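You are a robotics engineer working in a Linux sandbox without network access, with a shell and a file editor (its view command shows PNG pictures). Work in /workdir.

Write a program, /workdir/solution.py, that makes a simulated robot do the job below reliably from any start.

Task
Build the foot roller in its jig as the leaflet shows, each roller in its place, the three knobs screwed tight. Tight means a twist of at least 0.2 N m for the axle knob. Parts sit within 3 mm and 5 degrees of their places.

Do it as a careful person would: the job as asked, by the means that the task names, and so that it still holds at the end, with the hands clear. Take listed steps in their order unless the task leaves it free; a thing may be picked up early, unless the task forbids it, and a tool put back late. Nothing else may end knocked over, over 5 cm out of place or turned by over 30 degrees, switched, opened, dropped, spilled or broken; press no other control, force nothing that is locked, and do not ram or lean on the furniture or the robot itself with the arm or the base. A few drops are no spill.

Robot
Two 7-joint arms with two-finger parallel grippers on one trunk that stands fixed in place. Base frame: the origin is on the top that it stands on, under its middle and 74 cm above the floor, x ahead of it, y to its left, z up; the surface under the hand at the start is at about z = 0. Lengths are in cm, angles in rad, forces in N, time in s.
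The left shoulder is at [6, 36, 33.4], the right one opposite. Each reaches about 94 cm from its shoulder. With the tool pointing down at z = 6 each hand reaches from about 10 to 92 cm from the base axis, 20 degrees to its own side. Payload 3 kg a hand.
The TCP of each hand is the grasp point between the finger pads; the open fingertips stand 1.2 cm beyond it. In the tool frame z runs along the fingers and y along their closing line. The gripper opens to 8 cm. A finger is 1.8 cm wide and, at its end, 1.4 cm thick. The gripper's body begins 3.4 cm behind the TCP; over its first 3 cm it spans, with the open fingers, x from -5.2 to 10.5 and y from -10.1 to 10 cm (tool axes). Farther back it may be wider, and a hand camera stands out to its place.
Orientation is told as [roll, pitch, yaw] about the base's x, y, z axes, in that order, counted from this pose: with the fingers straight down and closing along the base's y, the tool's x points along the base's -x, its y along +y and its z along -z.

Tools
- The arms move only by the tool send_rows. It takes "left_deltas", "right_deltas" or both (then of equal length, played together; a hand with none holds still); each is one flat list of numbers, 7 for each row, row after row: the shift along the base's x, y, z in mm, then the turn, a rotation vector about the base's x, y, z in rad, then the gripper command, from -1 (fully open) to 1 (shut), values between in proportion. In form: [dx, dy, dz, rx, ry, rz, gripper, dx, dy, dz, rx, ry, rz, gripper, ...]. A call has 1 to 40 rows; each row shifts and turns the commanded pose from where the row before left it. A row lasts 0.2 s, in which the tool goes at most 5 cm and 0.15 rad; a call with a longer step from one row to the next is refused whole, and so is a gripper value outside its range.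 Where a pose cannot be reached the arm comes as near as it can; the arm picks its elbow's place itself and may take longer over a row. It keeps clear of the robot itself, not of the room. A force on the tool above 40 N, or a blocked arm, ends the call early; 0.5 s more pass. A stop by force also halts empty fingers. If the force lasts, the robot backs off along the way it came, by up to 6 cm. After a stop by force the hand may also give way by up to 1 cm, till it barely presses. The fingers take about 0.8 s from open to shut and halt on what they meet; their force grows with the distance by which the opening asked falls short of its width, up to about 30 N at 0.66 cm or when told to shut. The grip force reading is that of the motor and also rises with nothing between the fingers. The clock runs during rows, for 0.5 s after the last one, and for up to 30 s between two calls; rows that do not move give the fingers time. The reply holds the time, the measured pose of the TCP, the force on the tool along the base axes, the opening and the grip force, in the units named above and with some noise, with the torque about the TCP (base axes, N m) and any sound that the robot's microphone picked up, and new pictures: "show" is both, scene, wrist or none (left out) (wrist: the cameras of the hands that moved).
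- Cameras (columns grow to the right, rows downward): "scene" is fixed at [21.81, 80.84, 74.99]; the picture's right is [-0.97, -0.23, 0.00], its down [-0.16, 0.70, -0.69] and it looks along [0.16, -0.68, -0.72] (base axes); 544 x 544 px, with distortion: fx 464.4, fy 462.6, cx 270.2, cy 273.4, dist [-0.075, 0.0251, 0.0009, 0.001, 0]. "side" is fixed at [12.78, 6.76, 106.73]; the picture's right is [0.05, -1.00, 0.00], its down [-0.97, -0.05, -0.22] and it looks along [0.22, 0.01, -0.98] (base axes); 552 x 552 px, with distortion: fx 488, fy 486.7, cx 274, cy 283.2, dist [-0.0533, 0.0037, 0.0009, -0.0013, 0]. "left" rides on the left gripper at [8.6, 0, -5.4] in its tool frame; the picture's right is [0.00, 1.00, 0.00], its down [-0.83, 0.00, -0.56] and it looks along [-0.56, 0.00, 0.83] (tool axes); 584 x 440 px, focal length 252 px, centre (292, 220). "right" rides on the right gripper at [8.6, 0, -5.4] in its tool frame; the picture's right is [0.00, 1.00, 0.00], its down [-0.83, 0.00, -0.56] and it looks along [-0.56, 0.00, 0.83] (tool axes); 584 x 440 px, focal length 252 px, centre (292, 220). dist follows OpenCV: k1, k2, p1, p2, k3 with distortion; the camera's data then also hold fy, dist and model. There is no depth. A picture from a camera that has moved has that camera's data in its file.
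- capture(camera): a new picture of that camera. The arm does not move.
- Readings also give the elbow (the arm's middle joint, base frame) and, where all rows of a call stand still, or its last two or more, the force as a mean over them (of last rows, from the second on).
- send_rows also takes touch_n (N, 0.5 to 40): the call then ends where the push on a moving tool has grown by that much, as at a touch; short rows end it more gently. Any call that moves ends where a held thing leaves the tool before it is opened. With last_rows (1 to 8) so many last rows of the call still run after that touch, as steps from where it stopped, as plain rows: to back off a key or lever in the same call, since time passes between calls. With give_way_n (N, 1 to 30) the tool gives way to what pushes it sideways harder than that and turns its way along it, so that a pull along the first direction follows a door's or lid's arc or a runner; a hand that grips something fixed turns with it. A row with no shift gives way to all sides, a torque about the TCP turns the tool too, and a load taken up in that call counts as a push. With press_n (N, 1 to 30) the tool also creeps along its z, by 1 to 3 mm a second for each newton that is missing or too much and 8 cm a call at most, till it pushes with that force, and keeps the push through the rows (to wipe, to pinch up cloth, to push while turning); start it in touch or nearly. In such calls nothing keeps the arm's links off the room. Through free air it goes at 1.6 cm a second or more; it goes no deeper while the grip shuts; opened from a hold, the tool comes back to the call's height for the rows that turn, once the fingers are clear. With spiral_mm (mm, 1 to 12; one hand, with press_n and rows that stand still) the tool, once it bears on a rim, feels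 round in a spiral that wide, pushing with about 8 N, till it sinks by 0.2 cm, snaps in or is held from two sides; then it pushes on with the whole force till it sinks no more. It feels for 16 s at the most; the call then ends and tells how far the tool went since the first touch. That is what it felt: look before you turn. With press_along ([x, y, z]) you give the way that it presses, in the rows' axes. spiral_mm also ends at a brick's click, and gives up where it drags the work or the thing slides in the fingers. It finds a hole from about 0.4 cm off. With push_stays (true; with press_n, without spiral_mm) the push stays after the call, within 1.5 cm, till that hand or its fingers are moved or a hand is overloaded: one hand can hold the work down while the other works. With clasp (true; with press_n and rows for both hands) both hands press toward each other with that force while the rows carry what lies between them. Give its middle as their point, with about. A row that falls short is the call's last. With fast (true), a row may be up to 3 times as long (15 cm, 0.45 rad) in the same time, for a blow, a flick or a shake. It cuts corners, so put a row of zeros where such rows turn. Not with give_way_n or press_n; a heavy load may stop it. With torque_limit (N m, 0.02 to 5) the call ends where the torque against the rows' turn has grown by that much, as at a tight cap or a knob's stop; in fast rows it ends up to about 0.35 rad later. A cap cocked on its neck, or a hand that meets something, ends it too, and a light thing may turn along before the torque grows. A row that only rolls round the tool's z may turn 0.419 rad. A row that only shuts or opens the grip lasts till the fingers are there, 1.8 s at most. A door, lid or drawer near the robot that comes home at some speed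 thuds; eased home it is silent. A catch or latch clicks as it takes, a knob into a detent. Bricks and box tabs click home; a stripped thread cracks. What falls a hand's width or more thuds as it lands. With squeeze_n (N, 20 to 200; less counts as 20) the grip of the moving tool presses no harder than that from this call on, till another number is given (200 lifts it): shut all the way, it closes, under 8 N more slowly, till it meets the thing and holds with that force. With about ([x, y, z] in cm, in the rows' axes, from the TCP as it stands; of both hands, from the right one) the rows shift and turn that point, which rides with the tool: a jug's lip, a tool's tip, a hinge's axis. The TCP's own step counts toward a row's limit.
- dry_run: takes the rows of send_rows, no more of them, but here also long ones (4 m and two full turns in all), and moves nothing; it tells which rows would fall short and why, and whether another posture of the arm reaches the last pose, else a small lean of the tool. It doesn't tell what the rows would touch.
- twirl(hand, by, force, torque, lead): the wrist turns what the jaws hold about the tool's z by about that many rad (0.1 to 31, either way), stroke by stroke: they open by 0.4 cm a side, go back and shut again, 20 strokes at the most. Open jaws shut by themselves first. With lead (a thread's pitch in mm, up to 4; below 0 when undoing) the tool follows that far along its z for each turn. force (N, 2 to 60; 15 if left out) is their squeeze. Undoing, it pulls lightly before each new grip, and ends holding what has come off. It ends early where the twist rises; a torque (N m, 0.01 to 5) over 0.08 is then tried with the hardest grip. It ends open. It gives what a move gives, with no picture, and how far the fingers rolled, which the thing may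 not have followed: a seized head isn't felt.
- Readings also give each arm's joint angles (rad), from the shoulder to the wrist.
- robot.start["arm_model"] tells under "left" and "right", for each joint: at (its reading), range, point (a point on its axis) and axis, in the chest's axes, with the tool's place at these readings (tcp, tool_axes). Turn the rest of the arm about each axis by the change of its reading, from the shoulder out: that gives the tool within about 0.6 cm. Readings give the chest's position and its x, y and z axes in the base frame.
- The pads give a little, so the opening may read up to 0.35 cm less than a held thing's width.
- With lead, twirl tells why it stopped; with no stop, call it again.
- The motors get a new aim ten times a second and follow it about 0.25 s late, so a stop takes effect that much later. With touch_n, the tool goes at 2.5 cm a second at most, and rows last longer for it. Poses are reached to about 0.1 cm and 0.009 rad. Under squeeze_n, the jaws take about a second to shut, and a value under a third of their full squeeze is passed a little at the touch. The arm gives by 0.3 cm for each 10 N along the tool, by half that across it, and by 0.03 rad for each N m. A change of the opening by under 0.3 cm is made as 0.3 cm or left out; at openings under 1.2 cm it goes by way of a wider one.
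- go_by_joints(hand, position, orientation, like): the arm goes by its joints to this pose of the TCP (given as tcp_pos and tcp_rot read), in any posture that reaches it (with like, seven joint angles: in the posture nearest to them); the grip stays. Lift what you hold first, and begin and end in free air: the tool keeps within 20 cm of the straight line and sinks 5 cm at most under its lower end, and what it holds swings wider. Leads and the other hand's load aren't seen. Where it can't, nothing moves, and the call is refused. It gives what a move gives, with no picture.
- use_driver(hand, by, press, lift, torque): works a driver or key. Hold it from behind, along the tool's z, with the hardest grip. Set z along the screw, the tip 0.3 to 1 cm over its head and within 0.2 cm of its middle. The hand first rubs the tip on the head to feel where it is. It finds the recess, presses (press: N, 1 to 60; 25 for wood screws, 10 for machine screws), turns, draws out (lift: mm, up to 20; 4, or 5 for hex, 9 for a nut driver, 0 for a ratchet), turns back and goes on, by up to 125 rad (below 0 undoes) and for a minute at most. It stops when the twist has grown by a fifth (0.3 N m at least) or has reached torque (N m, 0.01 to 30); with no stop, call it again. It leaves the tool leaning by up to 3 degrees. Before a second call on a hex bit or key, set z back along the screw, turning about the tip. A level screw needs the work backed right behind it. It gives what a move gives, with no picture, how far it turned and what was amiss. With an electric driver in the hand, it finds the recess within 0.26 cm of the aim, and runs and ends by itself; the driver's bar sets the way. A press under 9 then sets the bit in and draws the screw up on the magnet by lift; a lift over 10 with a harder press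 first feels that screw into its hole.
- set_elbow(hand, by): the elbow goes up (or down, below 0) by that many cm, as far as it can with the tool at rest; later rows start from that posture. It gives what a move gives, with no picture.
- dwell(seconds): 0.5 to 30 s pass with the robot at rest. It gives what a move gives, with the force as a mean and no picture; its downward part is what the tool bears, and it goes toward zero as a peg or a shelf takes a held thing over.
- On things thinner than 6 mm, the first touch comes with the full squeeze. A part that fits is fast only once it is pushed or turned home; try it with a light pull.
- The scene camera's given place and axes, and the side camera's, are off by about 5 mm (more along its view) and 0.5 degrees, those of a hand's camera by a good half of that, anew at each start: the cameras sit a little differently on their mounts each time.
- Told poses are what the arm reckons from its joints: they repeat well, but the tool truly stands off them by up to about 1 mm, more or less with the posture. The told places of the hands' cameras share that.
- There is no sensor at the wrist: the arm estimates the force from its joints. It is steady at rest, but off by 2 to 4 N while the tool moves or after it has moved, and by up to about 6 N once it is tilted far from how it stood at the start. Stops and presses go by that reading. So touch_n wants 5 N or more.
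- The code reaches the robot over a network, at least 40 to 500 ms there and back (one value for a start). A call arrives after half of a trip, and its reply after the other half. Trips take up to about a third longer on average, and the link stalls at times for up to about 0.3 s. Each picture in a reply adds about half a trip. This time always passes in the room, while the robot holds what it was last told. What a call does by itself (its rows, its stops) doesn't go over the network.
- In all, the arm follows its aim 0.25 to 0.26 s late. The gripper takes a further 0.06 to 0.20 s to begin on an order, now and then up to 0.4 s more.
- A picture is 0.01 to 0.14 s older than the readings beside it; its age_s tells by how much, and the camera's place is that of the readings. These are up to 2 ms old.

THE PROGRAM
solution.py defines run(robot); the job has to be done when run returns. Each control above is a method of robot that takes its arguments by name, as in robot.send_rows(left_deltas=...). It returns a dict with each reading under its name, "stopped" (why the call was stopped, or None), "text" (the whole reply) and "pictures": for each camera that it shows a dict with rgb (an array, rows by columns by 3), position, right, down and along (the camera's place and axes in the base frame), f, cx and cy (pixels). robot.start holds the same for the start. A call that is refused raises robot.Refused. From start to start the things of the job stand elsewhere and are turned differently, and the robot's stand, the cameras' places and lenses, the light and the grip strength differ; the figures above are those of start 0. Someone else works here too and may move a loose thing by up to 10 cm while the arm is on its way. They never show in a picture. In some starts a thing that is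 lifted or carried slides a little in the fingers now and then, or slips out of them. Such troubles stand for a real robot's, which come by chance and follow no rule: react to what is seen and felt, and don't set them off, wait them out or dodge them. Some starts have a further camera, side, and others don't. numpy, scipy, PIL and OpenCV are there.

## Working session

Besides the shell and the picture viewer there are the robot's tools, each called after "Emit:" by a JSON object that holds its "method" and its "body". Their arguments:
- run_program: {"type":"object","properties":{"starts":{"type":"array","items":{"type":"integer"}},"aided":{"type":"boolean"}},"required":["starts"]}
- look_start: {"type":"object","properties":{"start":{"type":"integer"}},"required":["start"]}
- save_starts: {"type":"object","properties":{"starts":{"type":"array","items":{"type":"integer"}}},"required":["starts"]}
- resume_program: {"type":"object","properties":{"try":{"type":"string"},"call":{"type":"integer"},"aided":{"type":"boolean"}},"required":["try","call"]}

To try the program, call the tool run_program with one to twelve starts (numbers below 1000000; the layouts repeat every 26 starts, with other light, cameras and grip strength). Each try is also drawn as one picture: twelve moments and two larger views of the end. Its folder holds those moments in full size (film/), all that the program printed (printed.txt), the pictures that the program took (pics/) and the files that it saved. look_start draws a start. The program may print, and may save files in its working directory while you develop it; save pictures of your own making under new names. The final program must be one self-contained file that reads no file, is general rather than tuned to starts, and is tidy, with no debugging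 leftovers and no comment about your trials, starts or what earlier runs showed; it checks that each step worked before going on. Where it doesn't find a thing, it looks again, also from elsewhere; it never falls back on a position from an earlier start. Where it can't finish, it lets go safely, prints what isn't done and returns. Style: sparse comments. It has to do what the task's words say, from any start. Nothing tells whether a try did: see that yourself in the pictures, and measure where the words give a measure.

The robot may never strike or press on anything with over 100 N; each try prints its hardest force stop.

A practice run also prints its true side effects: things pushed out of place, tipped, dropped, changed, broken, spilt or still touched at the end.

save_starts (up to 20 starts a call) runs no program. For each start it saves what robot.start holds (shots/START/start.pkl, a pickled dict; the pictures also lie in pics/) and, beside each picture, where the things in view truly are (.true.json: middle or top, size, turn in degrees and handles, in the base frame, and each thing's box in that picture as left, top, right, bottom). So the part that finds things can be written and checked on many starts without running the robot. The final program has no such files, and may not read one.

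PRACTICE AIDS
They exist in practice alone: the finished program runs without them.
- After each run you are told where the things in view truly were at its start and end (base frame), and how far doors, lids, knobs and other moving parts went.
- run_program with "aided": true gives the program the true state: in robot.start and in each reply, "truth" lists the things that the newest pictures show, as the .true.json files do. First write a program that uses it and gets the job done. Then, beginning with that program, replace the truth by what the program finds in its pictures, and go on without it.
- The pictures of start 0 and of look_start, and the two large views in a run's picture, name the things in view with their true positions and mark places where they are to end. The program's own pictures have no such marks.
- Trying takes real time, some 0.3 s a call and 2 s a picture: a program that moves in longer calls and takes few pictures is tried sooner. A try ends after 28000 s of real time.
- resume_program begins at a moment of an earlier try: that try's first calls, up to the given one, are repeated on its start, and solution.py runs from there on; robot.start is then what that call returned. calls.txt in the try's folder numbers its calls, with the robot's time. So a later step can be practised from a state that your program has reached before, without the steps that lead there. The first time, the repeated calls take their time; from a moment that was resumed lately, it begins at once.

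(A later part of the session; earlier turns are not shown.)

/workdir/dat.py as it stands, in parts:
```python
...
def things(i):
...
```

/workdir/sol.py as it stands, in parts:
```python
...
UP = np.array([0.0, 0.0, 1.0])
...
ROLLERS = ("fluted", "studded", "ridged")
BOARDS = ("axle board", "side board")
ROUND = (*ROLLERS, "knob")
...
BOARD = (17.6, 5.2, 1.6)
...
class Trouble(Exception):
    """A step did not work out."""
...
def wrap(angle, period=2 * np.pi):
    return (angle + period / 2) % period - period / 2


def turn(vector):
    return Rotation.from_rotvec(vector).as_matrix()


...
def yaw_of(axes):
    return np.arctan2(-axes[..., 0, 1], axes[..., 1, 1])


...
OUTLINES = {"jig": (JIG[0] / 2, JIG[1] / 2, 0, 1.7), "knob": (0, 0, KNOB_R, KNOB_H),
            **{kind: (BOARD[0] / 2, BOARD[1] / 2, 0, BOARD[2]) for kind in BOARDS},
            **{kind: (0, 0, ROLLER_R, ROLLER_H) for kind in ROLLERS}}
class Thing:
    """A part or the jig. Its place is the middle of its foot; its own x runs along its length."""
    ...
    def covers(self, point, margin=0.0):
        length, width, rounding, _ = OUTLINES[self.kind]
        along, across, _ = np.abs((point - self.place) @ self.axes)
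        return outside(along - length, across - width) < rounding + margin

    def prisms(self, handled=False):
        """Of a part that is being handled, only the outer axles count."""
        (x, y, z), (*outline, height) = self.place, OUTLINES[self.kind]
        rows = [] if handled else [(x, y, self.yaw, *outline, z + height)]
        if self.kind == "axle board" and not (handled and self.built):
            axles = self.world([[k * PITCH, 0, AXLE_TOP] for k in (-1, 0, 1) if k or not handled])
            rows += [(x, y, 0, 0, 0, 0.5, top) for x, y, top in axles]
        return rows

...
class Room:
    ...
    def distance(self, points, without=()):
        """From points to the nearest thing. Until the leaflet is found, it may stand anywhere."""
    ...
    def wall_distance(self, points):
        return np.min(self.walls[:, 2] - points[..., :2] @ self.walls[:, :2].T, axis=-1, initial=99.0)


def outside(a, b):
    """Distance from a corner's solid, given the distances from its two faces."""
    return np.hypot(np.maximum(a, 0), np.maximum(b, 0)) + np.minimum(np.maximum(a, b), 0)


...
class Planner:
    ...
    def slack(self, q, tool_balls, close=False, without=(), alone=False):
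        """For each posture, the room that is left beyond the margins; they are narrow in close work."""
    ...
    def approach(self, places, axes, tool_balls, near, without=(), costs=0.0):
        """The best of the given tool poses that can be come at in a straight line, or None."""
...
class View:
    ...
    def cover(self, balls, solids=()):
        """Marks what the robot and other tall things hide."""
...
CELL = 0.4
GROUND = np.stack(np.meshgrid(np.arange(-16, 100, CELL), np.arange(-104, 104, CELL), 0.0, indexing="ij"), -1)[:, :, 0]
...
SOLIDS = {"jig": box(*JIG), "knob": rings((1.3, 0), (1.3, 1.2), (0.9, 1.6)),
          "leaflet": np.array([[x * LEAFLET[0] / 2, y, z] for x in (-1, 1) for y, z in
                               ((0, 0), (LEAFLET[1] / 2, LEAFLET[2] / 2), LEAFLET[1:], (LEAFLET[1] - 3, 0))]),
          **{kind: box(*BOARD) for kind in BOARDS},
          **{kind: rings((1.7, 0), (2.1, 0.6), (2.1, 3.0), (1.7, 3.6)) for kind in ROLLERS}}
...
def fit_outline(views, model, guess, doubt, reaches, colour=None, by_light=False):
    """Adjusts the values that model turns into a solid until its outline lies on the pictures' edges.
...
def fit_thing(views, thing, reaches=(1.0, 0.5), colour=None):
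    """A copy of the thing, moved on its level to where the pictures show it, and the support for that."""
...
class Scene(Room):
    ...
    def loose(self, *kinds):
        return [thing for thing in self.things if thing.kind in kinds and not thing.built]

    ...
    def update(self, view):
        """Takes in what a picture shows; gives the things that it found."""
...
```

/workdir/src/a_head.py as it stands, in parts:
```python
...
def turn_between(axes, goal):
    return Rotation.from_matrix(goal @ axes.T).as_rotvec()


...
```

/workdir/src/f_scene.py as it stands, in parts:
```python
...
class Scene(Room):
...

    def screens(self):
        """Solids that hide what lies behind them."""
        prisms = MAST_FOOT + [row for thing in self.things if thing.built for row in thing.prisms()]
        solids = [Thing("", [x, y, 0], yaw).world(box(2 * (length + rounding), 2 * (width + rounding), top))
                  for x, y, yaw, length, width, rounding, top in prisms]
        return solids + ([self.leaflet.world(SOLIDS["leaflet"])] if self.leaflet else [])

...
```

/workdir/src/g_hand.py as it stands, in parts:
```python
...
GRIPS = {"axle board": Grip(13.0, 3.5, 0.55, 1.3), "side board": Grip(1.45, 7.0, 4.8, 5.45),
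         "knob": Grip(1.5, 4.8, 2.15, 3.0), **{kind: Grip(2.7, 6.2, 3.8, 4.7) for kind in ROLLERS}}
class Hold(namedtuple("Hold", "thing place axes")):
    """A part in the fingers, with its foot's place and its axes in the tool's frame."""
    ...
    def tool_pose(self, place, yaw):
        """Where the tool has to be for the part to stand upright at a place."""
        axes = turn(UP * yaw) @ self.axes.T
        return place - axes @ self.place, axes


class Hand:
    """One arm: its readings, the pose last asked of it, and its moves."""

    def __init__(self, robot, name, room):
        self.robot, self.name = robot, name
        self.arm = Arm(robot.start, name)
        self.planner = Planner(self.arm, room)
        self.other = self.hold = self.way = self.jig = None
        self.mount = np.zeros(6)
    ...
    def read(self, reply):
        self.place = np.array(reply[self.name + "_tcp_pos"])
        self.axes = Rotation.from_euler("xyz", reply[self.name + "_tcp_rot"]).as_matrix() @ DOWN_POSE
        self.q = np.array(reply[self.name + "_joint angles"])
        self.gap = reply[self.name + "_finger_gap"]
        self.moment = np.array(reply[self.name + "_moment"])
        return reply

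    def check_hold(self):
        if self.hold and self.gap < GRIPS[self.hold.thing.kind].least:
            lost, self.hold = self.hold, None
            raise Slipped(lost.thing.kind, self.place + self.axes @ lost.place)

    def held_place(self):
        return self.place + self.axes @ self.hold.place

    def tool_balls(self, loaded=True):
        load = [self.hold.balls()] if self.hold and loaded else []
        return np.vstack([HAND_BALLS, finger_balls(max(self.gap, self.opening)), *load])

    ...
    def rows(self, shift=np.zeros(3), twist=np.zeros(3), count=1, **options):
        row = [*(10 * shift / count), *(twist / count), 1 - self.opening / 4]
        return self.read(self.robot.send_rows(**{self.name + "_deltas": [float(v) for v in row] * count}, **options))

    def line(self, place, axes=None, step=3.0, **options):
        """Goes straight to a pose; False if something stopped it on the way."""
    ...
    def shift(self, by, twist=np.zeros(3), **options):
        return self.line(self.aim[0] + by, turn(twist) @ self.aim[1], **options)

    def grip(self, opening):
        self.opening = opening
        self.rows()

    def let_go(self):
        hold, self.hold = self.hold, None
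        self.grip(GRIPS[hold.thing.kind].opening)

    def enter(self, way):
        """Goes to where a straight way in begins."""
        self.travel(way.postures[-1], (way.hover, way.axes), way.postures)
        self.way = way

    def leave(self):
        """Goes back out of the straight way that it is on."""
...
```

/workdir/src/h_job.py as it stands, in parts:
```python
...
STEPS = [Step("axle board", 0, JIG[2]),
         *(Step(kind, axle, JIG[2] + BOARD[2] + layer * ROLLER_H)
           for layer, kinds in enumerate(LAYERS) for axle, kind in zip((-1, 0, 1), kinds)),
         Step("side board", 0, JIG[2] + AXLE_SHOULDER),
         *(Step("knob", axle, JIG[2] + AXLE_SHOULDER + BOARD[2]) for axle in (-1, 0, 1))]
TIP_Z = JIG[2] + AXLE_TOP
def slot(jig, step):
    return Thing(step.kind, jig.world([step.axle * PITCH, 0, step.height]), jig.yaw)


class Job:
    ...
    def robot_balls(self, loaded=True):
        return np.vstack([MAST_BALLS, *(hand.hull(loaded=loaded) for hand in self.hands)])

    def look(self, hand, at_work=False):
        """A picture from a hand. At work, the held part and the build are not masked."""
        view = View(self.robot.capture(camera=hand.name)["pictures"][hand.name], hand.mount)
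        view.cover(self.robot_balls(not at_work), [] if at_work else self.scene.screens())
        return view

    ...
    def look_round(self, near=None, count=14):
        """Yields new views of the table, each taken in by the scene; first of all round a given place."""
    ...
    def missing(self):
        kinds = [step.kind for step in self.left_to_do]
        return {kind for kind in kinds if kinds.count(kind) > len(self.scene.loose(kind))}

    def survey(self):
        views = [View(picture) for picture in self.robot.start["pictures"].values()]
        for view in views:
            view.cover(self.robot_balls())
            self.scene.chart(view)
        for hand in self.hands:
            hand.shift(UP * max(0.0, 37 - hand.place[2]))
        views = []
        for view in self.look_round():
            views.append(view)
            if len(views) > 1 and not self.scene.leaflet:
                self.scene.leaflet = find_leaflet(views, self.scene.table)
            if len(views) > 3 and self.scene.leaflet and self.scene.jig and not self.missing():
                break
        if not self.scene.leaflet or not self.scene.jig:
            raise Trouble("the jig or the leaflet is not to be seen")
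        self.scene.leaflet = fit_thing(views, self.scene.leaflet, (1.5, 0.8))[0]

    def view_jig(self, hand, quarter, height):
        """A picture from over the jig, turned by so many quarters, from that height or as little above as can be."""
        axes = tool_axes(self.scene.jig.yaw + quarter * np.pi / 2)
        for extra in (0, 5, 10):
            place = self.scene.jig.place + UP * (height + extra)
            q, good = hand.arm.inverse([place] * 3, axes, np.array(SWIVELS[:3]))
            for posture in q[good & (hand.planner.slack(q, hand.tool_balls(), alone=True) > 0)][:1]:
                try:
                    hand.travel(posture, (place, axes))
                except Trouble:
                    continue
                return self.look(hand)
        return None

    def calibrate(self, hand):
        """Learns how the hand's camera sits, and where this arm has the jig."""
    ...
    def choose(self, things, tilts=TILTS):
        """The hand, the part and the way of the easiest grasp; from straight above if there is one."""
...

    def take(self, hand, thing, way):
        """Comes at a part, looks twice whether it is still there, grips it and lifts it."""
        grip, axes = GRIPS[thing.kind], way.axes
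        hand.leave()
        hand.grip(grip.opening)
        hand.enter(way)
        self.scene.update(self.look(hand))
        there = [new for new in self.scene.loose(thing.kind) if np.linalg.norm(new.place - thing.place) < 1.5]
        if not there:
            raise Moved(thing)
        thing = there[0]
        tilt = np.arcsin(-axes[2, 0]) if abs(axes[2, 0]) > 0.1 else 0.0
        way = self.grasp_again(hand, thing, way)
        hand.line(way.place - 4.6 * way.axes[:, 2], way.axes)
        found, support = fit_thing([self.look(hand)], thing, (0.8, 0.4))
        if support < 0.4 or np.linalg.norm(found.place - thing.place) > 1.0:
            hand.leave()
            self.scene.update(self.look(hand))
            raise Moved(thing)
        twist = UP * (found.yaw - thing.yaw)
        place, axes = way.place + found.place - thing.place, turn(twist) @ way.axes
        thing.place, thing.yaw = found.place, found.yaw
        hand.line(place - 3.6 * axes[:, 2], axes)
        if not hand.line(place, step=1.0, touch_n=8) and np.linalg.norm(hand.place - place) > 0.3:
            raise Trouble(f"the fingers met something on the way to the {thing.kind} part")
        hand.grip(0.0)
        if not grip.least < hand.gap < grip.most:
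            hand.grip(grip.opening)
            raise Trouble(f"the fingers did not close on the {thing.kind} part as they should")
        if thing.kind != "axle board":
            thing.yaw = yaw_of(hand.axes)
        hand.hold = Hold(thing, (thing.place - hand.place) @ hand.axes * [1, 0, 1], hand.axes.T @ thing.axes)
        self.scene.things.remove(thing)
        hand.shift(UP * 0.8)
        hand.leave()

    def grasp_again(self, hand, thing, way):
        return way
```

```bash
cd /workdir && python - <<'E'
s=open('src/h_job.py').read()
s=s[:s.index('    def take(self')]
s=s.replace('''            for view in views:
                view.cover(self.robot_balls()[:0])
''','')
s+='''    def take(self, hand, thing, way):
        """Comes at a part, looks at it twice, grips and lifts it. False if it isn't where it was seen."""
        grip, planned = GRIPS[thing.kind], Thing(thing.kind, thing.place, thing.yaw)
        hand.leave()
        hand.grip(grip.opening)
        hand.enter(way)
        self.scene.update(self.look(hand))
        thing = next((new for new in self.scene.loose(thing.kind) if new.is_near(planned, 0.6, 0.06)), None)
        if not thing or hand.planner.slack(way.postures, hand.tool_balls(), True, [thing], alone=True).min() < -0.3:
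            return False

        hand.line(way.place - 4.8 * way.axes[:, 2])
        found, support = fit_thing([self.look(hand)], planned, (0.8, 0.4))
        if support < 0.4 or not found.is_near(planned, 1.0, 0.1):
            self.scene.things.remove(thing)
            hand.leave()
            self.scene.update(self.look(hand))
            return False
        place, axes = way.place + found.place - planned.place, turn(UP * (found.yaw - planned.yaw)) @ way.axes
        hand.line(place - 4.0 * axes[:, 2], axes)
        if not hand.line(place, step=1.0, touch_n=8) and np.linalg.norm(hand.place - place) > 0.3:
            raise Trouble(f"the fingers met something on their way to the {thing.kind} part")
        hand.grip(0.0)
        if not grip.least < hand.gap < grip.most:
            hand.grip(grip.opening)
            raise Trouble(f"the fingers closed to {hand.gap} cm on the {thing.kind} part")
        if found.kind != "axle board":
            found.yaw = yaw_of(hand.axes)
        offset = (found.place - hand.place) @ hand.axes
        hand.hold = Hold(found, offset * [1, 0, 1], hand.axes.T @ found.axes)
        self.scene.things.remove(thing)
        hand.shift(UP * 1.0)
        hand.leave()
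        return True

    def free_spots(self, hand, reach):
        """Places with bare table that far round them, well within the hand's reach; the best first."""
        bare = cv2.distanceTransform(self.scene.table.astype(np.uint8), cv2.DIST_L2, 5) * CELL
        spots, bare = GROUND[::5, ::5].reshape(-1, 3), bare[::5, ::5].ravel()
        along, across, _ = np.abs((spots - self.scene.jig.place) @ self.scene.jig.axes).T
        from_build = outside(along - BOARD[0] / 2, across - BOARD[1] / 2)
        from_arms = [np.linalg.norm((spots - each.arm.shoulder)[:, :2], axis=1) for each in (hand, hand.other)]
        room = np.minimum(self.scene.distance(spots), bare + 2) - reach
        merit = (np.minimum(room, 7) + 0.3 * np.minimum(self.scene.wall_distance(spots), 25)
                 - 0.3 * np.abs(from_arms[0] - 48) - 0.05 * from_build)
        good = (room > 1.5) & (from_build > reach + 8) & (from_arms[1] > reach + 20) & (self.scene.wall_distance(spots) > 15)
        chosen = []
        for spot in spots[good][np.argsort(-merit[good])]:
            if all(np.linalg.norm(spot - other) > 5 for other in chosen):
                chosen.append(spot)
                yield spot
            if len(chosen) == 25:
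                return

    def way_to(self, hand, place, yaws, without=()):
        places, axes = (np.array(part) for part in zip(*(hand.hold.tool_pose(place, yaw) for yaw in yaws)))
        return hand.planner.approach(places, axes, hand.tool_balls(), hand.q, without)

    def set_aside(self, hand):
        """Stands the held part on a free spot from which it can be taken from straight above."""
        kind = hand.hold.thing.kind
        for spot in self.free_spots(hand, OUTLINES[kind][0] + OUTLINES[kind][2]):
            way = self.way_to(hand, spot + UP * 1.0, np.arange(12) * np.pi / 6)
            if not way:
                continue
            thing = Thing(kind, spot, np.arctan2(*(way.axes @ hand.hold.axes)[1::-1, 0]))
            if not self.choose([thing], ()):
                continue
            hand.enter(way)
            hand.line(way.place - 2.0 * way.axes[:, 2], touch_n=None)
            if hand.line(way.place, step=1.0, touch_n=6):
                hand.shift(-1.6 * UP, step=0.4, touch_n=6)
            thing.place, thing.blur = hand.held_place() * [1, 1, 0], 1.0
            hand.let_go()
            self.scene.things.append(thing)
            hand.leave()
            return
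        raise Trouble(f"there is no free spot for the {kind} part")

    def fetch(self, kind):
        """Gives the hand that then holds a part of that kind from straight above."""
        search = None
        for _ in range(24):
            choice = self.choose(self.scene.loose(kind))
            if not choice:
                search = search or self.look_round()
                if not next(search, None):
                    break
            elif self.take(*choice):
                hand = choice[0]
                if hand.axes[2, 2] < -0.99:
                    return hand
                self.set_aside(hand)
        raise Trouble(f"no {kind} part is in reach")

    def make_room(self):
        """Moves away the parts that could not be reached once the build stands beside them."""
        build = [slot(self.scene.jig, step) for step in STEPS]
        for _ in range(8):
            near = [thing for thing in self.scene.loose("side board", *ROUND) if self.scene.jig.covers(thing.place, 14)]
            self.scene.things += build
            cornered = [thing for thing in near if not self.choose([thing])]
            del self.scene.things[-len(build):]
            choice = self.choose(cornered)
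            if not choice:
                return
            if self.take(*choice):
                self.set_aside(choice[0])

    # Building

    def check_grip(self, hand):
        """Looks how the part sits in the fingers now."""
        view, hold = self.look(hand, at_work=True), hand.hold
        if hold.thing.kind in BOARDS:
            hand.hold = fit_hold(view, hand.place, hand.axes, hold)

    def hold_over(self, hand, goal, height):
        """Brings the held part upright over its place, with its foot at that height."""
        yaw = goal.yaw + np.pi * ((hand.axes @ hand.hold.axes)[:, 0] @ goal.axes[:, 0] < 0)
        place, axes = hand.hold.tool_pose(goal.place * [1, 1, 0] + UP * height, yaw)
        hand.line(place, axes)
        hand.shift(place - hand.place, turn_between(hand.axes, axes))

    def lower(self, hand, height, beyond, slack):
        """Lowers the held part until its foot is within slack of a height. On a rim it feels round for the way on."""
        for force in (6, 9, 0, 9):
            if force:
                hand.shift(UP * (height - beyond - hand.held_place()[2]), step=0.5, touch_n=force)
            else:
                hand.feel()
            if hand.held_place()[2] < height + slack:
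                return
        raise Trouble(f"the {hand.hold.thing.kind} part stops {hand.held_place()[2] - height:.1f} cm short of its place")

    def tighten(self, hand, goal):
        """Screws the held knob down its stud."""
        hand.hold = None
        for _ in range(5):
            reply = hand.twirl()
            if "rose to the torque" in reply["text"]:
                return
            hand.line(goal.place + UP * max(hand.place[2] - goal.place[2], 1.6), hand.way.axes)
        raise Trouble("the knob does not come tight")

    def fit(self, step):
        hand = self.fetch(step.kind)
        goal = slot(hand.jig, step)
        built = [thing for thing in self.scene.things if thing.built]
        height = {"knob": TIP_Z - 0.3, **dict.fromkeys(ROLLERS, TIP_Z - 5.45)}.get(step.kind, step.height)
        way = self.way_to(hand, goal.place * [1, 1, 0] + UP * height, (goal.yaw, goal.yaw + np.pi), built)
        if not way:
            raise Trouble(f"the {hand.name} hand can't reach the jig")
        hand.enter(way)
        self.check_grip(hand)
        self.hold_over(hand, goal, 2.5 if step.kind == "axle board" else TIP_Z + 0.6)
        if step.kind in BOARDS:
            self.check_grip(hand)
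            self.hold_over(hand, goal, 2.3 if step.kind == "axle board" else TIP_Z + 0.4)
        self.lower(hand, height, *((0.0, 0.5) if step.kind in ROLLERS else (0.4, 0.25)))
        if step.kind == "knob":
            self.tighten(hand, goal)
        else:
            hand.let_go()
        goal.built = True
        self.scene.things.append(goal)
        self.left_to_do.remove(step)
        hand.leave()

    def recover(self, trouble):
        for hand in self.hands:
            if not hand.hold and hand.gap < 1:
                hand.grip(4.0)
            hand.leave()
            if hand.hold:
                self.set_aside(hand)
        if isinstance(trouble, Slipped):
            for _ in self.look_round(trouble.place, 6):
                if trouble.kind not in self.missing():
                    break

    def attempt(self, action, *arguments):
        trouble = None
        for _ in range(6):
            try:
                if trouble:
                    self.recover(trouble)
                return action(*arguments)
            except Trouble as new:
                trouble = new
                print(f"Trying again: {trouble}.")
        raise trouble

    def work(self):
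        self.survey()
        for hand in self.hands:
            self.calibrate(hand)
        self.attempt(self.make_room)
        while self.left_to_do:
            self.attempt(self.fit, self.left_to_do[0])


def run(robot):
    job = Job(robot)
    try:
        job.work()
    except Trouble as trouble:
        print(f"Not done, as {trouble}:", ", ".join(step.kind for step in job.left_to_do))
'''
s=s.replace(", touch_n=None","")
open('src/h_job.py','w').write(s)
def sub(f,a,b):
    s=open(f).read();assert s.count(a)==1,(f,a,s.count(a));open(f,'w').write(s.replace(a,b))
sub('src/c_room.py','''    def prisms(''','''    def is_near(self, other, shift, angle):
        return np.linalg.norm(self.place - other.place) < shift and abs(wrap(self.yaw - other.yaw, np.pi)) < angle

    def prisms(''')
sub('src/g_hand.py','''    def grip(self''','''    def feel(self):
        """Presses down and feels round in a spiral."""
        self.rows(count=2, press_n=10, spiral_mm=4)
        self.aim = self.place, self.aim[1]
        self.check_hold()

    def twirl(self):
        reply = self.read(self.robot.twirl(hand=self.name, by=14, force=15, torque=0.35, lead=1.0))
        self.aim, self.opening = (self.place, self.axes), self.gap
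        return reply

    def grip(self''')
sub('src/g_hand.py','''class Hand:''','''def fit_hold(view, place, axes, hold):
    """How a board sits in the fingers, by its outline."""
    def moved(values):
        swing = turn(values[3:])
        return Hold(hold.thing, swing @ hold.place + values[:3], swing @ hold.axes)

    def model(values):
        trial = moved(values)
        return place + (trial.place + SOLIDS[hold.thing.kind] @ trial.axes.T) @ axes.T

    doubt = [0.1, 0.02, 0.5, 0.01, 0.01, 0.1] if hold.thing.kind == "axle board" else [0.5, 0.02, 0.3, 0.003, 0.05, 0.003]
    values, support = fit_outline([view], model, np.zeros(6), doubt, (1.2, 0.6, 0.3), "wood")
    print("hold", hold.thing.kind, values.round(3), round(support, 2))
    return moved(values)


class Hand:''')
E
cat > dev.py <<'E'


# ---- development logging
import sys,os,time,pickle,functools,traceback
np.set_printoptions(precision=2,suppress=True,linewidth=200)
class Spy:
    def __init__(s,robot):
        s.r=robot;s.start=robot.start;s.Refused=robot.Refused;s.n=0;s.t=0;s.truth=robot.start.get('truth');s.pics=[];s.job=None;s.tag=''
    def __getattr__(s,name):
        f=getattr(s.r,name)
        def call(**k):
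            s.n+=1
            try: r=f(**k)
            except s.Refused as e:
                print(f'  #{s.n} REFUSED {name} {e}');raise
            s.t=r.get('t',s.t)
            if r.get('truth'): s.truth=r['truth']
            opts={a:b for a,b in k.items() if a in('touch_n','press_n','spiral_mm','by')}
            if name=='capture':
                h=[h for h in s.job.hands if h.name==k['camera']][0]
                s.pics.append(dict(n=s.n,tag=s.tag,hand=h.name,place=h.place,axes=h.axes,gap=h.gap,mount=h.mount,q=[x.q for x in s.job.hands],gaps=[x.gap for x in s.job.hands],hold=h.hold and (h.hold.thing.kind,h.hold.place,h.hold.axes),truth=r.get('truth'),jig=h.jig and (h.jig.place,h.jig.yaw)))
                if h.hold and r.get('truth'):
                    c=h.held_place()+(h.axes@h.hold.axes)[:,2]*(7.53 if h.hold.thing.kind=='axle board' else OUTLINES[h.hold.thing.kind][3]/2)
                    t=min(r['truth'],key=lambda t:np.linalg.norm(np.array(t['centre'])-c))
                    print(f"  #{s.n} pic{len(s.pics)} inhand {t['name']} err(tool) {(np.array(t['centre'])-c)@h.axes} tilt {t['tilt']} yaw {t['yaw']} vs {np.degrees(np.arctan2(*(h.axes@h.hold.axes)[1::-1,0])):.1f}")
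            elif r.get('stopped') or name=='twirl' or 'spiral_mm' in k:
                h=k.get('hand') or ('left' if 'left_deltas' in k else 'right')
                extra=' '.join(l for l in r['text'].split('\n') if not l.startswith(('left_','right_','t:','chest','truth')))[:260] if name=='twirl' or 'spiral_mm' in k else r['stopped'][:90]
                print(f"  #{s.n} {name} {opts} {np.array(r[h+'_tcp_pos'])} F{r[h+'_ft_force']} gap {r[h+'_finger_gap']} {extra}")
            return r
        return call
def brief(x):
    if isinstance(x,Hand): return x.name
    if isinstance(x,Thing): return f'{x.kind}@{x.place}'
    if isinstance(x,Approach): return f'cost{x.cost:.1f} tilt{np.arccos(np.clip(-x.axes[2,2],-1,1)):.2f} yaw{yaw_of(x.axes):.1f}'
    if isinstance(x,Step): return f'{x.kind},{x.axle},{x.height:.1f}'
    if isinstance(x,np.ndarray): return str(x)
    return str(x)[:70]
def traced(name):
    f=getattr(Job,name)
    @functools.wraps(f)
    def g(self,*a,**k):
        R=self.robot;old=R.tag;R.tag=name
        if name not in QUIET: print(f'#{R.n} t{R.t:.0f} cpu{time.process_time():.0f} pic{len(R.pics)} {name}',*map(brief,a))
        try: r=f(self,*a,**k)
        finally: R.tag=old
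        if name=='take' and not r: print('  take -> False')
        if name=='calibrate': print('  mount',a[0].mount[:3]*10,np.degrees(a[0].mount[3:]),a[0].jig and (a[0].jig.place,round(np.degrees(a[0].jig.yaw),2)))
        if name=='survey': print('  missing',self.missing(),len(self.scene.things))
        return r
    setattr(Job,name,g)
QUIET=('check_grip','view_jig')
for n_ in ('survey','calibrate','take','set_aside','make_room','fit','recover','tighten','check_grip','view_jig','review','stand_up','stop'):
    if hasattr(Job,n_): traced(n_)
_init=Job.__init__
def _init2(self,robot):
    robot.job=self;_init(self,robot)
Job.__init__=_init2
_run=run
def run(robot):
    sys.stdout=open('out.txt','w',1);spy=Spy(robot)
    try: _run(spy)
    except Exception: traceback.print_exc(file=sys.stdout)
    print('END',spy.n,spy.t,'cpu',time.process_time())
    pickle.dump((spy.pics,{k:v for k,v in robot.start.items() if k!='pictures'}),open('log.pkl','wb'))
E
cat > mk.sh <<'E'
cd /workdir && cat src/*.py > sol.py && cat sol.py dev.py > solution.py && python -c "import solution" && (python -m pyflakes sol.py 2>/dev/null; true)
E
sh mk.sh
```

```text
(no output)
```

Emit:
{"method": "run_program", "body": {"starts": [0,1], "aided": true}}

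```text
start 0: the program ran to its end; ended at 503 s after 265 calls; force stops 0; side effects: none; picture: runs/011_start0/film.png
truly, at the start (base frame, cm): axle board middle [33.8, 34.6, 7.5], turned -173.0 degrees; side board middle [34.3, 48.4, 0.8], turned 15.0 degrees; fluted roller middle [24.9, -8.1, 1.8], turned 139.0 degrees; studded roller middle [36.6, -26.4, 1.8], turned 96.0 degrees; fluted roller middle [19.8, -28.3, 1.8], turned 54.0 degrees; studded roller middle [37.7, -4.0, 1.8], turned 166.0 degrees; ridged roller middle [46.9, 1.3, 1.8], turned -2.0 degrees; studded roller middle [24.3, 6.3, 1.8], turned 34.0 degrees; fluted roller middle [11.4, 15.0, 1.8], turned 180.0 degrees; studded roller middle [48.5, 8.2, 1.8], turned 161.0 degrees; fluted roller middle [11.5, -14.3, 1.8], turned 163.0 degrees; axle knob middle [15.6, 0.1, 0.9], turned -144.0 degrees; axle knob middle [21.0, 16.7, 0.9], turned -109.0 degrees; axle knob middle [35.9, 2.2, 0.9], turned 163.0 degrees; foot roller leaflet middle [65.6, 17.6, 13.3], turned -93.0 degrees
truly, at the end (base frame, cm): axle board middle [33.8, 34.6, 7.5], turned -173.0 degrees; side board middle [34.3, 48.4, 0.8], turned 15.0 degrees; fluted roller middle [24.9, -8.1, 1.8], turned 139.0 degrees; studded roller middle [36.6, -26.4, 1.8], turned 96.0 degrees; fluted roller middle [19.8, -28.3, 1.8], turned 54.0 degrees; studded roller middle [37.7, -4.0, 1.8], turned 166.0 degrees; ridged roller middle [46.9, 1.3, 1.8], turned -2.0 degrees; studded roller middle [24.3, 6.3, 1.8], turned 34.0 degrees; fluted roller middle [11.4, 15.0, 1.8], turned 180.0 degrees; studded roller middle [48.5, 8.2, 1.8], turned 161.0 degrees; fluted roller middle [11.5, -14.3, 1.8], turned 163.0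 degrees; axle knob middle [15.6, 0.1, 0.9], turned -144.0 degrees; axle knob middle [21.0, 16.7, 0.9], turned -109.0 degrees; axle knob middle [35.9, 2.2, 0.9], turned 163.0 degrees

start 1: the program ran to its end; ended at 421 s after 245 calls; force stops 0; side effects: none; picture: runs/011_start1/film.png
truly, at the start (base frame, cm): axle board middle [17.9, 15.1, 7.5], turned -59.0 degrees; side board middle [49.8, 25.0, 0.8], turned 105.0 degrees; fluted roller middle [46.3, -13.5, 1.8], turned -7.0 degrees; studded roller middle [23.8, -36.7, 1.8], turned 169.0 degrees; fluted roller middle [29.2, -48.9, 1.8], turned -49.0 degrees; studded roller middle [56.3, -41.2, 1.8], turned -49.0 degrees; ridged roller middle [25.6, -10.1, 1.8], turned -12.0 degrees; studded roller middle [31.9, -22.9, 1.8], turned 45.0 degrees; fluted roller middle [13.5, -20.3, 1.8], turned 72.0 degrees; studded roller middle [47.1, 2.8, 1.8], turned 177.0 degrees; fluted roller middle [48.6, -47.1, 1.8], turned -143.0 degrees; axle knob middle [13.4, -4.0, 0.9], turned -179.0 degrees; axle knob middle [21.3, -1.1, 0.9], turned 137.0 degrees; axle knob middle [39.0, 11.3, 0.9], turned -114.0 degrees; foot roller leaflet middle [64.9, -9.1, 13.3], turned -95.0 degrees
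truly, at the end (base frame, cm): axle board middle [17.9, 15.1, 7.5], turned -59.0 degrees; side board middle [49.8, 25.0, 0.8], turned 105.0 degrees; fluted roller middle [46.3, -13.5, 1.8], turned -7.0 degrees; studded roller middle [23.8, -36.7, 1.8], turned 169.0 degrees; fluted roller middle [29.2, -48.9, 1.8], turned -49.0 degrees; studded roller middle [56.3, -41.2, 1.8], turned -49.0 degrees; ridged roller middle [25.6, -10.1, 1.8], turned -12.0 degrees; studded roller middle [31.9, -22.9, 1.8], turned 45.0 degrees; fluted roller middle [13.5, -20.3, 1.8], turned 72.0 degrees; studded roller middle [47.1, 2.8, 1.8], turned 177.0 degrees; fluted roller middle [48.6, -47.1, 1.8], turned -143.0 degrees; axle knob middle [13.4, -4.0, 0.9], turned -179.0 degrees; axle knob middle [21.3, -1.1, 0.9], turned 137.0 degrees; axle knob middle [39.0, 11.3, 0.9], turned -114.0 degrees
```

```bash
cd /workdir && cat runs/011_start0/out.txt | head -50; echo; head -30 runs/011_start1/out.txt
```

```text
#0 t0 cpu1 pic0 survey
  missing set() 15
#12 t25 cpu5 pic4 calibrate left
  mount [0. 0. 0.] [0. 0. 0.] None
#39 t74 cpu6 pic16 calibrate right
  mount [0. 0. 0.] [0. 0. 0.] None
#64 t121 cpu7 pic27 make_room
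#64 t121 cpu7 pic27 fit axle board,0,0.8
Trying again: no axle board part is in reach.
#102 t196 cpu21 pic41 recover no axle board part is in reach
#102 t196 cpu21 pic41 fit axle board,0,0.8
Trying again: no axle board part is in reach.
#132 t248 cpu34 pic55 recover no axle board part is in reach
#132 t248 cpu34 pic55 fit axle board,0,0.8
Trying again: no axle board part is in reach.
#166 t312 cpu46 pic69 recover no axle board part is in reach
#166 t312 cpu46 pic69 fit axle board,0,0.8
Trying again: no axle board part is in reach.
#196 t364 cpu58 pic83 recover no axle board part is in reach
#196 t364 cpu58 pic83 fit axle board,0,0.8
Trying again: no axle board part is in reach.
#228 t425 cpu71 pic97 recover no axle board part is in reach
#228 t425 cpu71 pic97 fit axle board,0,0.8
Trying again: no axle board part is in reach.
Not done, as no axle board part is in reach: axle board, fluted, studded, fluted, studded, ridged, studded, fluted, studded, fluted, side board, knob, knob, knob
END 265 502.5 cpu 85.511672749

#0 t0 cpu0 pic0 survey
  missing set() 15
#11 t19 cpu5 pic4 calibrate left
  mount [0. 0. 0.] [0. 0. 0.] None
#33 t50 cpu6 pic14 calibrate right
  mount [0. 0. 0.] [0. 0. 0.] None
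#52 t80 cpu7 pic22 make_room
#52 t80 cpu7 pic22 fit axle board,0,0.8
  #83 REFUSED go_by_joints it found no way there; nothing moved
  #85 REFUSED go_by_joints it found no way there; nothing moved
Trying again: no axle board part is in reach.
#90 t158 cpu36 pic36 recover no axle board part is in reach
#90 t158 cpu36 pic36 fit axle board,0,0.8
Trying again: no axle board part is in reach.
#120 t208 cpu50 pic50 recover no axle board part is in reach
#120 t208 cpu50 pic50 fit axle board,0,0.8
Trying again: no axle board part is in reach.
#151 t258 cpu64 pic64 recover no axle board part is in reach
#151 t258 cpu64 pic64 fit axle board,0,0.8
Trying again: no axle board part is in reach.
#182 t311 cpu78 pic78 recover no axle board part is in reach
#182 t311 cpu78 pic78 fit axle board,0,0.8
Trying again: no axle board part is in reach.
#216 t372 cpu91 pic92 recover no axle board part is in reach
#216 t372 cpu91 pic92 fit axle board,0,0.8
Trying again: no axle board part is in reach.
Not done, as no axle board part is in reach: axle board, fluted, studded, fluted, studded, ridged, studded, fluted, studded, fluted, side board, knob, knob, knob
END 245 420.6 cpu 104.951615911
```

```bash
cd /workdir && cat > ed.py <<'E'
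def sub(f,a,b):
    f='/workdir/'+f;s=open(f).read();assert s.count(a)==1,(f,a,s.count(a));open(f,'w').write(s.replace(a,b))
def between(f,a,b,new):
    f='/workdir/'+f;s=open(f).read();assert s.count(a)==1,(f,a,s.count(a));i=s.index(a);j=s.index(b,i+1) if b else len(s);open(f,'w').write(s[:i]+new+s[j:])
E
python - <<'E'
from ed import *
sub('src/f_scene.py','def screens(self):','def screens(self, with_build):')
sub('src/f_scene.py','for thing in self.things if thing.built for row','for thing in self.things if thing.built and with_build for row')
sub('src/h_job.py','[] if at_work else self.scene.screens())','self.scene.screens(not at_work))')
sub('src/h_job.py','''                return self.look(hand)
        return None''','''                return self.look(hand, at_work=True)
        return None''')
sub('dev.py',"print(f'  #{s.n} REFUSED {name} {e}');raise","print(f'  #{s.n} REFUSED {name} {e}',[(h.q,h.place) for h in s.job.hands if h.name==k.get('hand')],np.array(k.get('like',0)),np.array(k.get('position',0)),k.get('hand'));raise")
E
sh mk.sh
```

```text
(no output)
```

Emit:
{"method": "run_program", "body": {"starts": [0,1], "aided": true}}

```text
start 0: the program ran to its end; ended at 393 s after 256 calls; force stops 0; side effects: none; picture: runs/012_start0/film.png
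truly, at the start (base frame, cm): axle board middle [33.8, 34.6, 7.5], turned -173.0 degrees; side board middle [34.3, 48.4, 0.8], turned 15.0 degrees; fluted roller middle [24.9, -8.1, 1.8], turned 139.0 degrees; studded roller middle [36.6, -26.4, 1.8], turned 96.0 degrees; fluted roller middle [19.8, -28.3, 1.8], turned 54.0 degrees; studded roller middle [37.7, -4.0, 1.8], turned 166.0 degrees; ridged roller middle [46.9, 1.3, 1.8], turned -2.0 degrees; studded roller middle [24.3, 6.3, 1.8], turned 34.0 degrees; fluted roller middle [11.4, 15.0, 1.8], turned 180.0 degrees; studded roller middle [48.5, 8.2, 1.8], turned 161.0 degrees; fluted roller middle [11.5, -14.3, 1.8], turned 163.0 degrees; axle knob middle [15.6, 0.1, 0.9], turned -144.0 degrees; axle knob middle [21.0, 16.7, 0.9], turned -109.0 degrees; axle knob middle [35.9, 2.2, 0.9], turned 163.0 degrees; foot roller leaflet middle [65.6, 17.6, 13.3], turned -93.0 degrees
truly, at the end (base frame, cm): axle board middle [37.5, 16.0, 8.3], turned -90.0 degrees; side board middle [34.3, 48.4, 0.8], turned 15.0 degrees; fluted roller middle [37.4, 10.2, 4.2], turned 31.0 degrees; studded roller middle [37.4, 21.8, 7.8], turned -173.0 degrees; fluted roller middle [19.8, -28.3, 1.8], turned 54.0 degrees; studded roller middle [37.5, 16.0, 4.2], turned -175.0 degrees; ridged roller middle [37.4, 16.0, 7.8], turned 0.0 degrees; studded roller middle [37.4, 10.3, 7.8], turned 35.0 degrees; fluted roller middle [37.4, 10.3, 11.4], turned -126.0 degrees; studded roller middle [37.5, 16.1, 11.4], turned 108.0 degrees; fluted roller middle [37.5, 21.8, 4.2], turned 163.0 degrees; axle knob middle [15.6, 0.1, 0.9], turned -144.0 degrees; axle knob middle [21.0, 16.7, 0.9], turned -109.0 degrees; axle knob middle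 [35.9, 2.2, 0.9], turned 163.0 degrees

start 1: the program ran to its end; ended at 343 s after 248 calls; force stops 0; side effects: roller is still touched; picture: runs/012_start1/film.png
truly, at the start (base frame, cm): axle board middle [17.9, 15.1, 7.5], turned -59.0 degrees; side board middle [49.8, 25.0, 0.8], turned 105.0 degrees; fluted roller middle [46.3, -13.5, 1.8], turned -7.0 degrees; studded roller middle [23.8, -36.7, 1.8], turned 169.0 degrees; fluted roller middle [29.2, -48.9, 1.8], turned -49.0 degrees; studded roller middle [56.3, -41.2, 1.8], turned -49.0 degrees; ridged roller middle [25.6, -10.1, 1.8], turned -12.0 degrees; studded roller middle [31.9, -22.9, 1.8], turned 45.0 degrees; fluted roller middle [13.5, -20.3, 1.8], turned 72.0 degrees; studded roller middle [47.1, 2.8, 1.8], turned 177.0 degrees; fluted roller middle [48.6, -47.1, 1.8], turned -143.0 degrees; axle knob middle [13.4, -4.0, 0.9], turned -179.0 degrees; axle knob middle [21.3, -1.1, 0.9], turned 137.0 degrees; axle knob middle [39.0, 11.3, 0.9], turned -114.0 degrees; foot roller leaflet middle [64.9, -9.1, 13.3], turned -95.0 degrees
truly, at the end (base frame, cm): axle board middle [37.5, -4.1, 8.3], turned -90.0 degrees; side board middle [49.8, 25.0, 0.8], turned 105.0 degrees; fluted roller middle [37.5, -9.9, 4.2], turned -121.0 degrees; studded roller middle [37.6, -4.0, 11.4], turned -119.0 degrees; fluted roller middle [8.0, 12.0, 8.3], turned -38.0 degrees; studded roller middle [37.5, 1.8, 7.8], turned -27.0 degrees; ridged roller middle [37.4, -4.1, 7.8], turned -68.0 degrees; studded roller middle [37.5, -4.1, 4.2], turned 64.0 degrees; fluted roller middle [37.5, 1.8, 4.2], turned 90.0 degrees; studded roller middle [37.6, -9.9, 7.8], turned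 70.0 degrees; fluted roller middle [37.4, -9.9, 11.4], turned -107.0 degrees; axle knob middle [13.4, -4.0, 0.9], turned -179.0 degrees; axle knob middle [21.3, -1.1, 0.9], turned 137.0 degrees; axle knob middle [39.0, 11.3, 0.9], turned -114.0 degrees; foot roller leaflet middle [64.9, -9.1, 13.3], turned -95.0 degrees
```

```bash
cd /workdir && cat runs/012_start0/out.txt | cut -c1-330 | head -130
```

```text
#0 t0 cpu0 pic0 survey
  missing set() 15
#12 t23 cpu4 pic4 calibrate left
  mount [-0.74  1.14  1.49] [0.19 0.07 0.06] (array([37.47, 16.02,  0.  ]), np.float64(90.11))
#26 t50 cpu5 pic10 calibrate right
  mount [-0.97  0.36 -4.6 ] [-0.3   0.    0.02] (array([37.49, 16.06,  0.  ]), np.float64(90.07))
#40 t76 cpu6 pic16 make_room
#40 t76 cpu6 pic16 fit axle board,0,0.8
#40 t76 cpu7 pic16 take right axle board@[33.74 34.63  0.  ] cost1.1 tilt0.00 yaw0.1
  #52 pic19 inhand axle board err(tool) [0.03 0.06 0.01] tilt 0 yaw -90.0 vs 90.2
hold axle board [-0.    0.    0.23 -0.   -0.    0.  ] 0.89
  #55 pic20 inhand axle board err(tool) [ 0.08 -0.02 -0.24] tilt 0 yaw -90.0 vs 90.1
hold axle board [ 0.01 -0.   -0.04  0.   -0.    0.  ] 0.7
  #58 send_rows {'touch_n': 6} [37.57 16.06 13.77] F[-1.7, -1.3, -2.7] gap 0.93 stopped in row 4 (right hand): the force on the tool changed by as much as was asked; the 
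#60 t104 cpu7 pic20 fit fluted,-1,2.4
#60 t104 cpu7 pic20 take left fluted@[24.91 -8.01  0.  ] cost0.1 tilt0.00 yaw0.3
  #74 pic23 inhand fluted roller err(tool) [-0.08  0.08 -0.  ] tilt 0 yaw 31.0 vs -89.9
#79 t137 cpu8 pic23 fit studded,0,2.4
#79 t137 cpu8 pic23 take left studded@[37.74 -3.86  0.  ] cost0.0 tilt0.00 yaw-1.9
  #91 pic26 inhand studded roller err(tool) [ 0.   -0.03  0.07] tilt 0 yaw -176.0 vs -90.0
#96 t162 cpu8 pic26 fit fluted,1,2.4
#96 t162 cpu9 pic26 take left fluted@[ 11.56 -14.29   0.  ] cost0.1 tilt0.00 yaw-1.6
  #108 pic29 inhand fluted roller err(tool) [-0.09 -0.02 -0.01] tilt 0 yaw 164.0 vs -89.8
  #111 send_rows {'touch_n': 6} [37.51 21.8  15.9 ] F[-0.8, 0.6, 1.5] gap 4.29 stopped in row 9 (left hand): the force on the tool changed by as much as was asked; the c
#114 t189 cpu9 pic29 fit studded,-1,6.0
#114 t189 cpu9 pic29 take left studded@[24.02  6.43  0.  ] cost0.1 tilt0.00 yaw-1.6
  #126 pic32 inhand studded roller err(tool) [-0.03 -0.03 -0.05] tilt 0 yaw 35.0 vs -90.0
#131 t214 cpu10 pic32 fit ridged,0,6.0
#131 t214 cpu10 pic32 take left ridged@[46.94  1.43  0.  ] cost0.1 tilt0.00 yaw-1.6
  #143 pic35 inhand ridged roller err(tool) [-0.26 -0.04  0.02] tilt 0 yaw -2.0 vs -89.9
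#148 t238 cpu10 pic35 fit studded,1,6.0
#148 t238 cpu10 pic35 take left studded@[ 36.53 -26.28   0.  ] cost0.2 tilt0.00 yaw-3.1
  #160 pic38 inhand studded roller err(tool) [0.12 0.03 0.  ] tilt 0 yaw -174.0 vs -90.0
#165 t264 cpu10 pic38 fit fluted,-1,9.6
#165 t264 cpu11 pic38 take right fluted@[11.24 15.05  0.  ] cost1.2 tilt0.00 yaw0.6
  #179 pic41 inhand fluted roller err(tool) [ 0.02 -0.    0.01] tilt 0 yaw -127.0 vs 89.8
#184 t297 cpu11 pic41 fit studded,0,9.6
#184 t297 cpu11 pic41 take right studded@[48.43  8.26  0.  ] cost0.2 tilt0.00 yaw2.5
  #196 pic44 inhand studded roller err(tool) [ 0.06 -0.04 -0.05] tilt 0 yaw 107.0 vs 90.3
#201 t322 cpu12 pic44 fit fluted,1,9.6
#201 t322 cpu12 pic44 take left fluted@[ 19.61 -28.3    0.  ] cost1.3 tilt0.00 yaw-2.5
  #206 REFUSED go_by_joints it found no way there; nothing moved [(array([ 1.16, -0.31, -0.36,  2.17, -0.33,  1.22, -1.24]), array([43.12,  5.16, 42.39]))] [ 1.36  0.46  0.    1.76 -0.    0.92 -1.15] [ 19.61 -28.3   20.7 ] left
  #208 REFUSED go_by_joints it found no way there; nothing moved [(array([ 1.22,  0.01, -0.02,  1.96,  0.  ,  1.18, -1.28]), array([ 26.3 , -16.14,  37.07]))] [ 1.36  0.46  0.    1.76 -0.    0.92 -1.15] [ 19.61 -28.3   20.7 ] left
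  #210 REFUSED go_by_joints it found no way there; nothing moved [(array([ 1.2 ,  0.13,  0.  ,  2.13, -0.  ,  0.89, -1.28]), array([ 26.25, -16.16,  25.13]))] [ 1.36  0.46  0.    1.76 -0.    0.92 -1.15] [ 19.61 -28.3   20.7 ] left
  #212 REFUSED go_by_joints it found no way there; nothing moved [(array([ 1.18,  0.48,  0.02,  1.61, -0.01,  1.06, -1.27]), array([ 30.68, -27.37,  25.08]))] [ 1.36  0.46  0.    1.76 -0.    0.92 -1.15] [ 19.61 -28.3   20.7 ] left
Trying again: the left arm finds no clear way.
#212 t339 cpu14 pic44 recover the left arm finds no clear way
#212 t339 cpu14 pic44 fit fluted,1,9.6
#212 t339 cpu14 pic44 take left fluted@[ 19.61 -28.3    0.  ] cost1.1 tilt0.00 yaw-2.5
  #214 REFUSED go_by_joints it found no way there; nothing moved [(array([ 1.18,  0.48,  0.02,  1.62, -0.01,  1.05, -1.27]), array([ 30.66, -27.39,  24.97]))] [ 1.36  0.46  0.    1.76 -0.    0.92 -1.15] [ 19.61 -28.3   20.7 ] left
  #216 REFUSED go_by_joints it found no way there; nothing moved [(array([ 1.23,  0.47, -0.03,  1.62,  0.02,  1.05, -0.3 ]), array([ 30.64, -27.35,  25.05]))] [ 1.36  0.46  0.    1.76 -0.    0.92 -1.15] [ 19.61 -28.3   20.7 ] left
  #219 REFUSED go_by_joints it found no way there; nothing moved [(array([ 1.2 ,  0.47, -0.01,  1.62,  0.  ,  1.05,  0.69]), array([ 30.61, -27.33,  24.98]))] [ 1.36  0.46  0.    1.76 -0.    0.92 -1.15] [ 19.61 -28.3   20.7 ] left
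  #221 REFUSED go_by_joints it found no way there; nothing moved [(array([ 0.9 ,  0.48, -0.01,  1.62,  0.01,  1.05, -0.3 ]), array([ 48.28, -17.22,  25.01]))] [ 1.36  0.46  0.    1.76 -0.    0.92 -1.15] [ 19.61 -28.3   20.7 ] left
Trying again: the left arm finds no clear way.
#221 t354 cpu16 pic44 recover the left arm finds no clear way
#221 t354 cpu16 pic44 fit fluted,1,9.6
#221 t354 cpu16 pic44 take left fluted@[ 19.61 -28.3    0.  ] cost1.2 tilt0.00 yaw-2.5
  #224 REFUSED go_by_joints it found no way there; nothing moved [(array([ 0.91,  0.48, -0.01,  1.62,  0.01,  1.05, -0.29]), array([ 48.26, -17.24,  25.01]))] [ 1.36  0.46  0.    1.76 -0.    0.92 -1.15] [ 19.61 -28.3   20.7 ] left
  #226 REFUSED go_by_joints it found no way there; nothing moved [(array([ 1.2 ,  0.48, -0.  ,  1.61,  0.  ,  1.05, -0.3 ]), array([ 30.81, -27.35,  24.98]))] [ 1.36  0.46  0.    1.76 -0.    0.92 -1.15] [ 19.61 -28.3   20.7 ] left
  #228 REFUSED go_by_joints it found no way there; nothing moved [(array([ 1.16,  0.47,  0.05,  1.62, -0.03,  1.05, -1.26]), array([ 30.6 , -27.34,  25.04]))] [ 1.36  0.46  0.    1.76 -0.    0.92 -1.15] [ 19.61 -28.3   20.7 ] left
  #231 REFUSED go_by_joints it found no way there; nothing moved [(array([ 1.14,  0.48,  0.07,  1.62, -0.04,  1.05, -2.24]), array([ 30.65, -27.39,  25.02]))] [ 1.36  0.46  0.    1.76 -0.    0.92 -1.15] [ 19.61 -28.3   20.7 ] left
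Trying again: the left arm finds no clear way.
#231 t369 cpu18 pic44 recover the left arm finds no clear way
#231 t369 cpu18 pic44 fit fluted,1,9.6
#231 t369 cpu18 pic44 take left fluted@[ 19.61 -28.3    0.  ] cost1.2 tilt0.00 yaw-2.5
  #234 REFUSED go_by_joints it found no way there; nothing moved [(array([ 1.14,  0.48,  0.07,  1.62, -0.04,  1.05, -2.24]), array([ 30.65, -27.39,  25.02]))] [ 1.36  0.46  0.    1.76 -0.    0.92 -1.15] [ 19.61 -28.3   20.7 ] left
  #236 REFUSED go_by_joints it found no way there; nothing moved [(array([ 1.14,  0.48,  0.07,  1.62, -0.04,  1.05, -2.24]), array([ 30.65, -27.39,  25.02]))] [ 1.36  0.46  0.    1.76 -0.    0.92 -1.15] [ 19.61 -28.3   20.7 ] left
  #238 REFUSED go_by_joints it found no way there; nothing moved [(array([ 1.14,  0.48,  0.07,  1.62, -0.04,  1.05, -2.24]), array([ 30.66, -27.39,  25.02]))] [ 1.36  0.46  0.    1.76 -0.    0.92 -1.15] [ 19.61 -28.3   20.7 ] left
  #240 REFUSED go_by_joints it found no way there; nothing moved [(array([ 1.14,  0.48,  0.07,  1.62, -0.04,  1.05, -2.24]), array([ 30.65, -27.39,  25.02]))] [ 1.36  0.46  0.    1.76 -0.    0.92 -1.15] [ 19.61 -28.3   20.7 ] left
Trying again: the left arm finds no clear way.
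#240 t379 cpu20 pic44 recover the left arm finds no clear way
#240 t379 cpu20 pic44 fit fluted,1,9.6
#240 t379 cpu20 pic44 take left fluted@[ 19.61 -28.3    0.  ] cost1.2 tilt0.00 yaw-2.5
  #242 REFUSED go_by_joints it found no way there; nothing moved [(array([ 1.14,  0.48,  0.07,  1.62, -0.04,  1.05, -2.24]), array([ 30.65, -27.39,  25.02]))] [ 1.36  0.46  0.    1.76 -0.    0.92 -1.15] [ 19.61 -28.3   20.7 ] left
  #244 REFUSED go_by_joints it found no way there; nothing moved [(array([ 1.14,  0.48,  0.07,  1.62, -0.04,  1.05, -2.24]), array([ 30.65, -27.39,  25.02]))] [ 1.36  0.46  0.    1.76 -0.    0.92 -1.15] [ 19.61 -28.3   20.7 ] left
  #246 REFUSED go_by_joints it found no way there; nothing moved [(array([ 1.14,  0.48,  0.07,  1.62, -0.04,  1.05, -2.24]), array([ 30.65, -27.39,  25.02]))] [ 1.36  0.46  0.    1.76 -0.    0.92 -1.15] [ 19.61 -28.3   20.7 ] left
  #248 REFUSED go_by_joints it found no way there; nothing moved [(array([ 1.14,  0.48,  0.07,  1.62, -0.04,  1.05, -2.24]), array([ 30.65, -27.39,  25.02]))] [ 1.36  0.46  0.    1.76 -0.    0.92 -1.15] [ 19.61 -28.3   20.7 ] left
Trying again: the left arm finds no clear way.
#248 t386 cpu22 pic44 recover the left arm finds no clear way
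#248 t386 cpu22 pic44 fit fluted,1,9.6
#248 t386 cpu22 pic44 take left fluted@[ 19.61 -28.3    0.  ] cost1.2 tilt0.00 yaw-2.5
  #250 REFUSED go_by_joints it found no way there; nothing moved [(array([ 1.14,  0.48,  0.07,  1.62, -0.04,  1.05, -2.24]), array([ 30.65, -27.39,  25.02]))] [ 1.36  0.46  0.    1.76 -0.    0.92 -1.15] [ 19.61 -28.3   20.7 ] left
  #252 REFUSED go_by_joints it found no way there; nothing moved [(array([ 1.14,  0.48,  0.07,  1.62, -0.04,  1.05, -2.24]), array([ 30.65, -27.39,  25.02]))] [ 1.36  0.46  0.    1.76 -0.    0.92 -1.15] [ 19.61 -28.3   20.7 ] left
  #254 REFUSED go_by_joints it found no way there; nothing moved [(array([ 1.14,  0.48,  0.07,  1.62, -0.04,  1.05, -2.24]), array([ 30.65, -27.39,  25.02]))] [ 1.36  0.46  0.    1.76 -0.    0.92 -1.15] [ 19.61 -28.3   20.7 ] left
  #256 REFUSED go_by_joints it found no way there; nothing moved [(array([ 1.14,  0.48,  0.07,  1.62, -0.04,  1.05, -2.24]), array([ 30.65, -27.39,  25.02]))] [ 1.36  0.46  0.    1.76 -0.    0.92 -1.15] [ 19.61 -28.3   20.7 ] left
Trying again: the left arm finds no clear way.
Not done, as the left arm finds no clear way: fluted, side board, knob, knob, knob
END 256 392.3 cpu 23.469486336
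```

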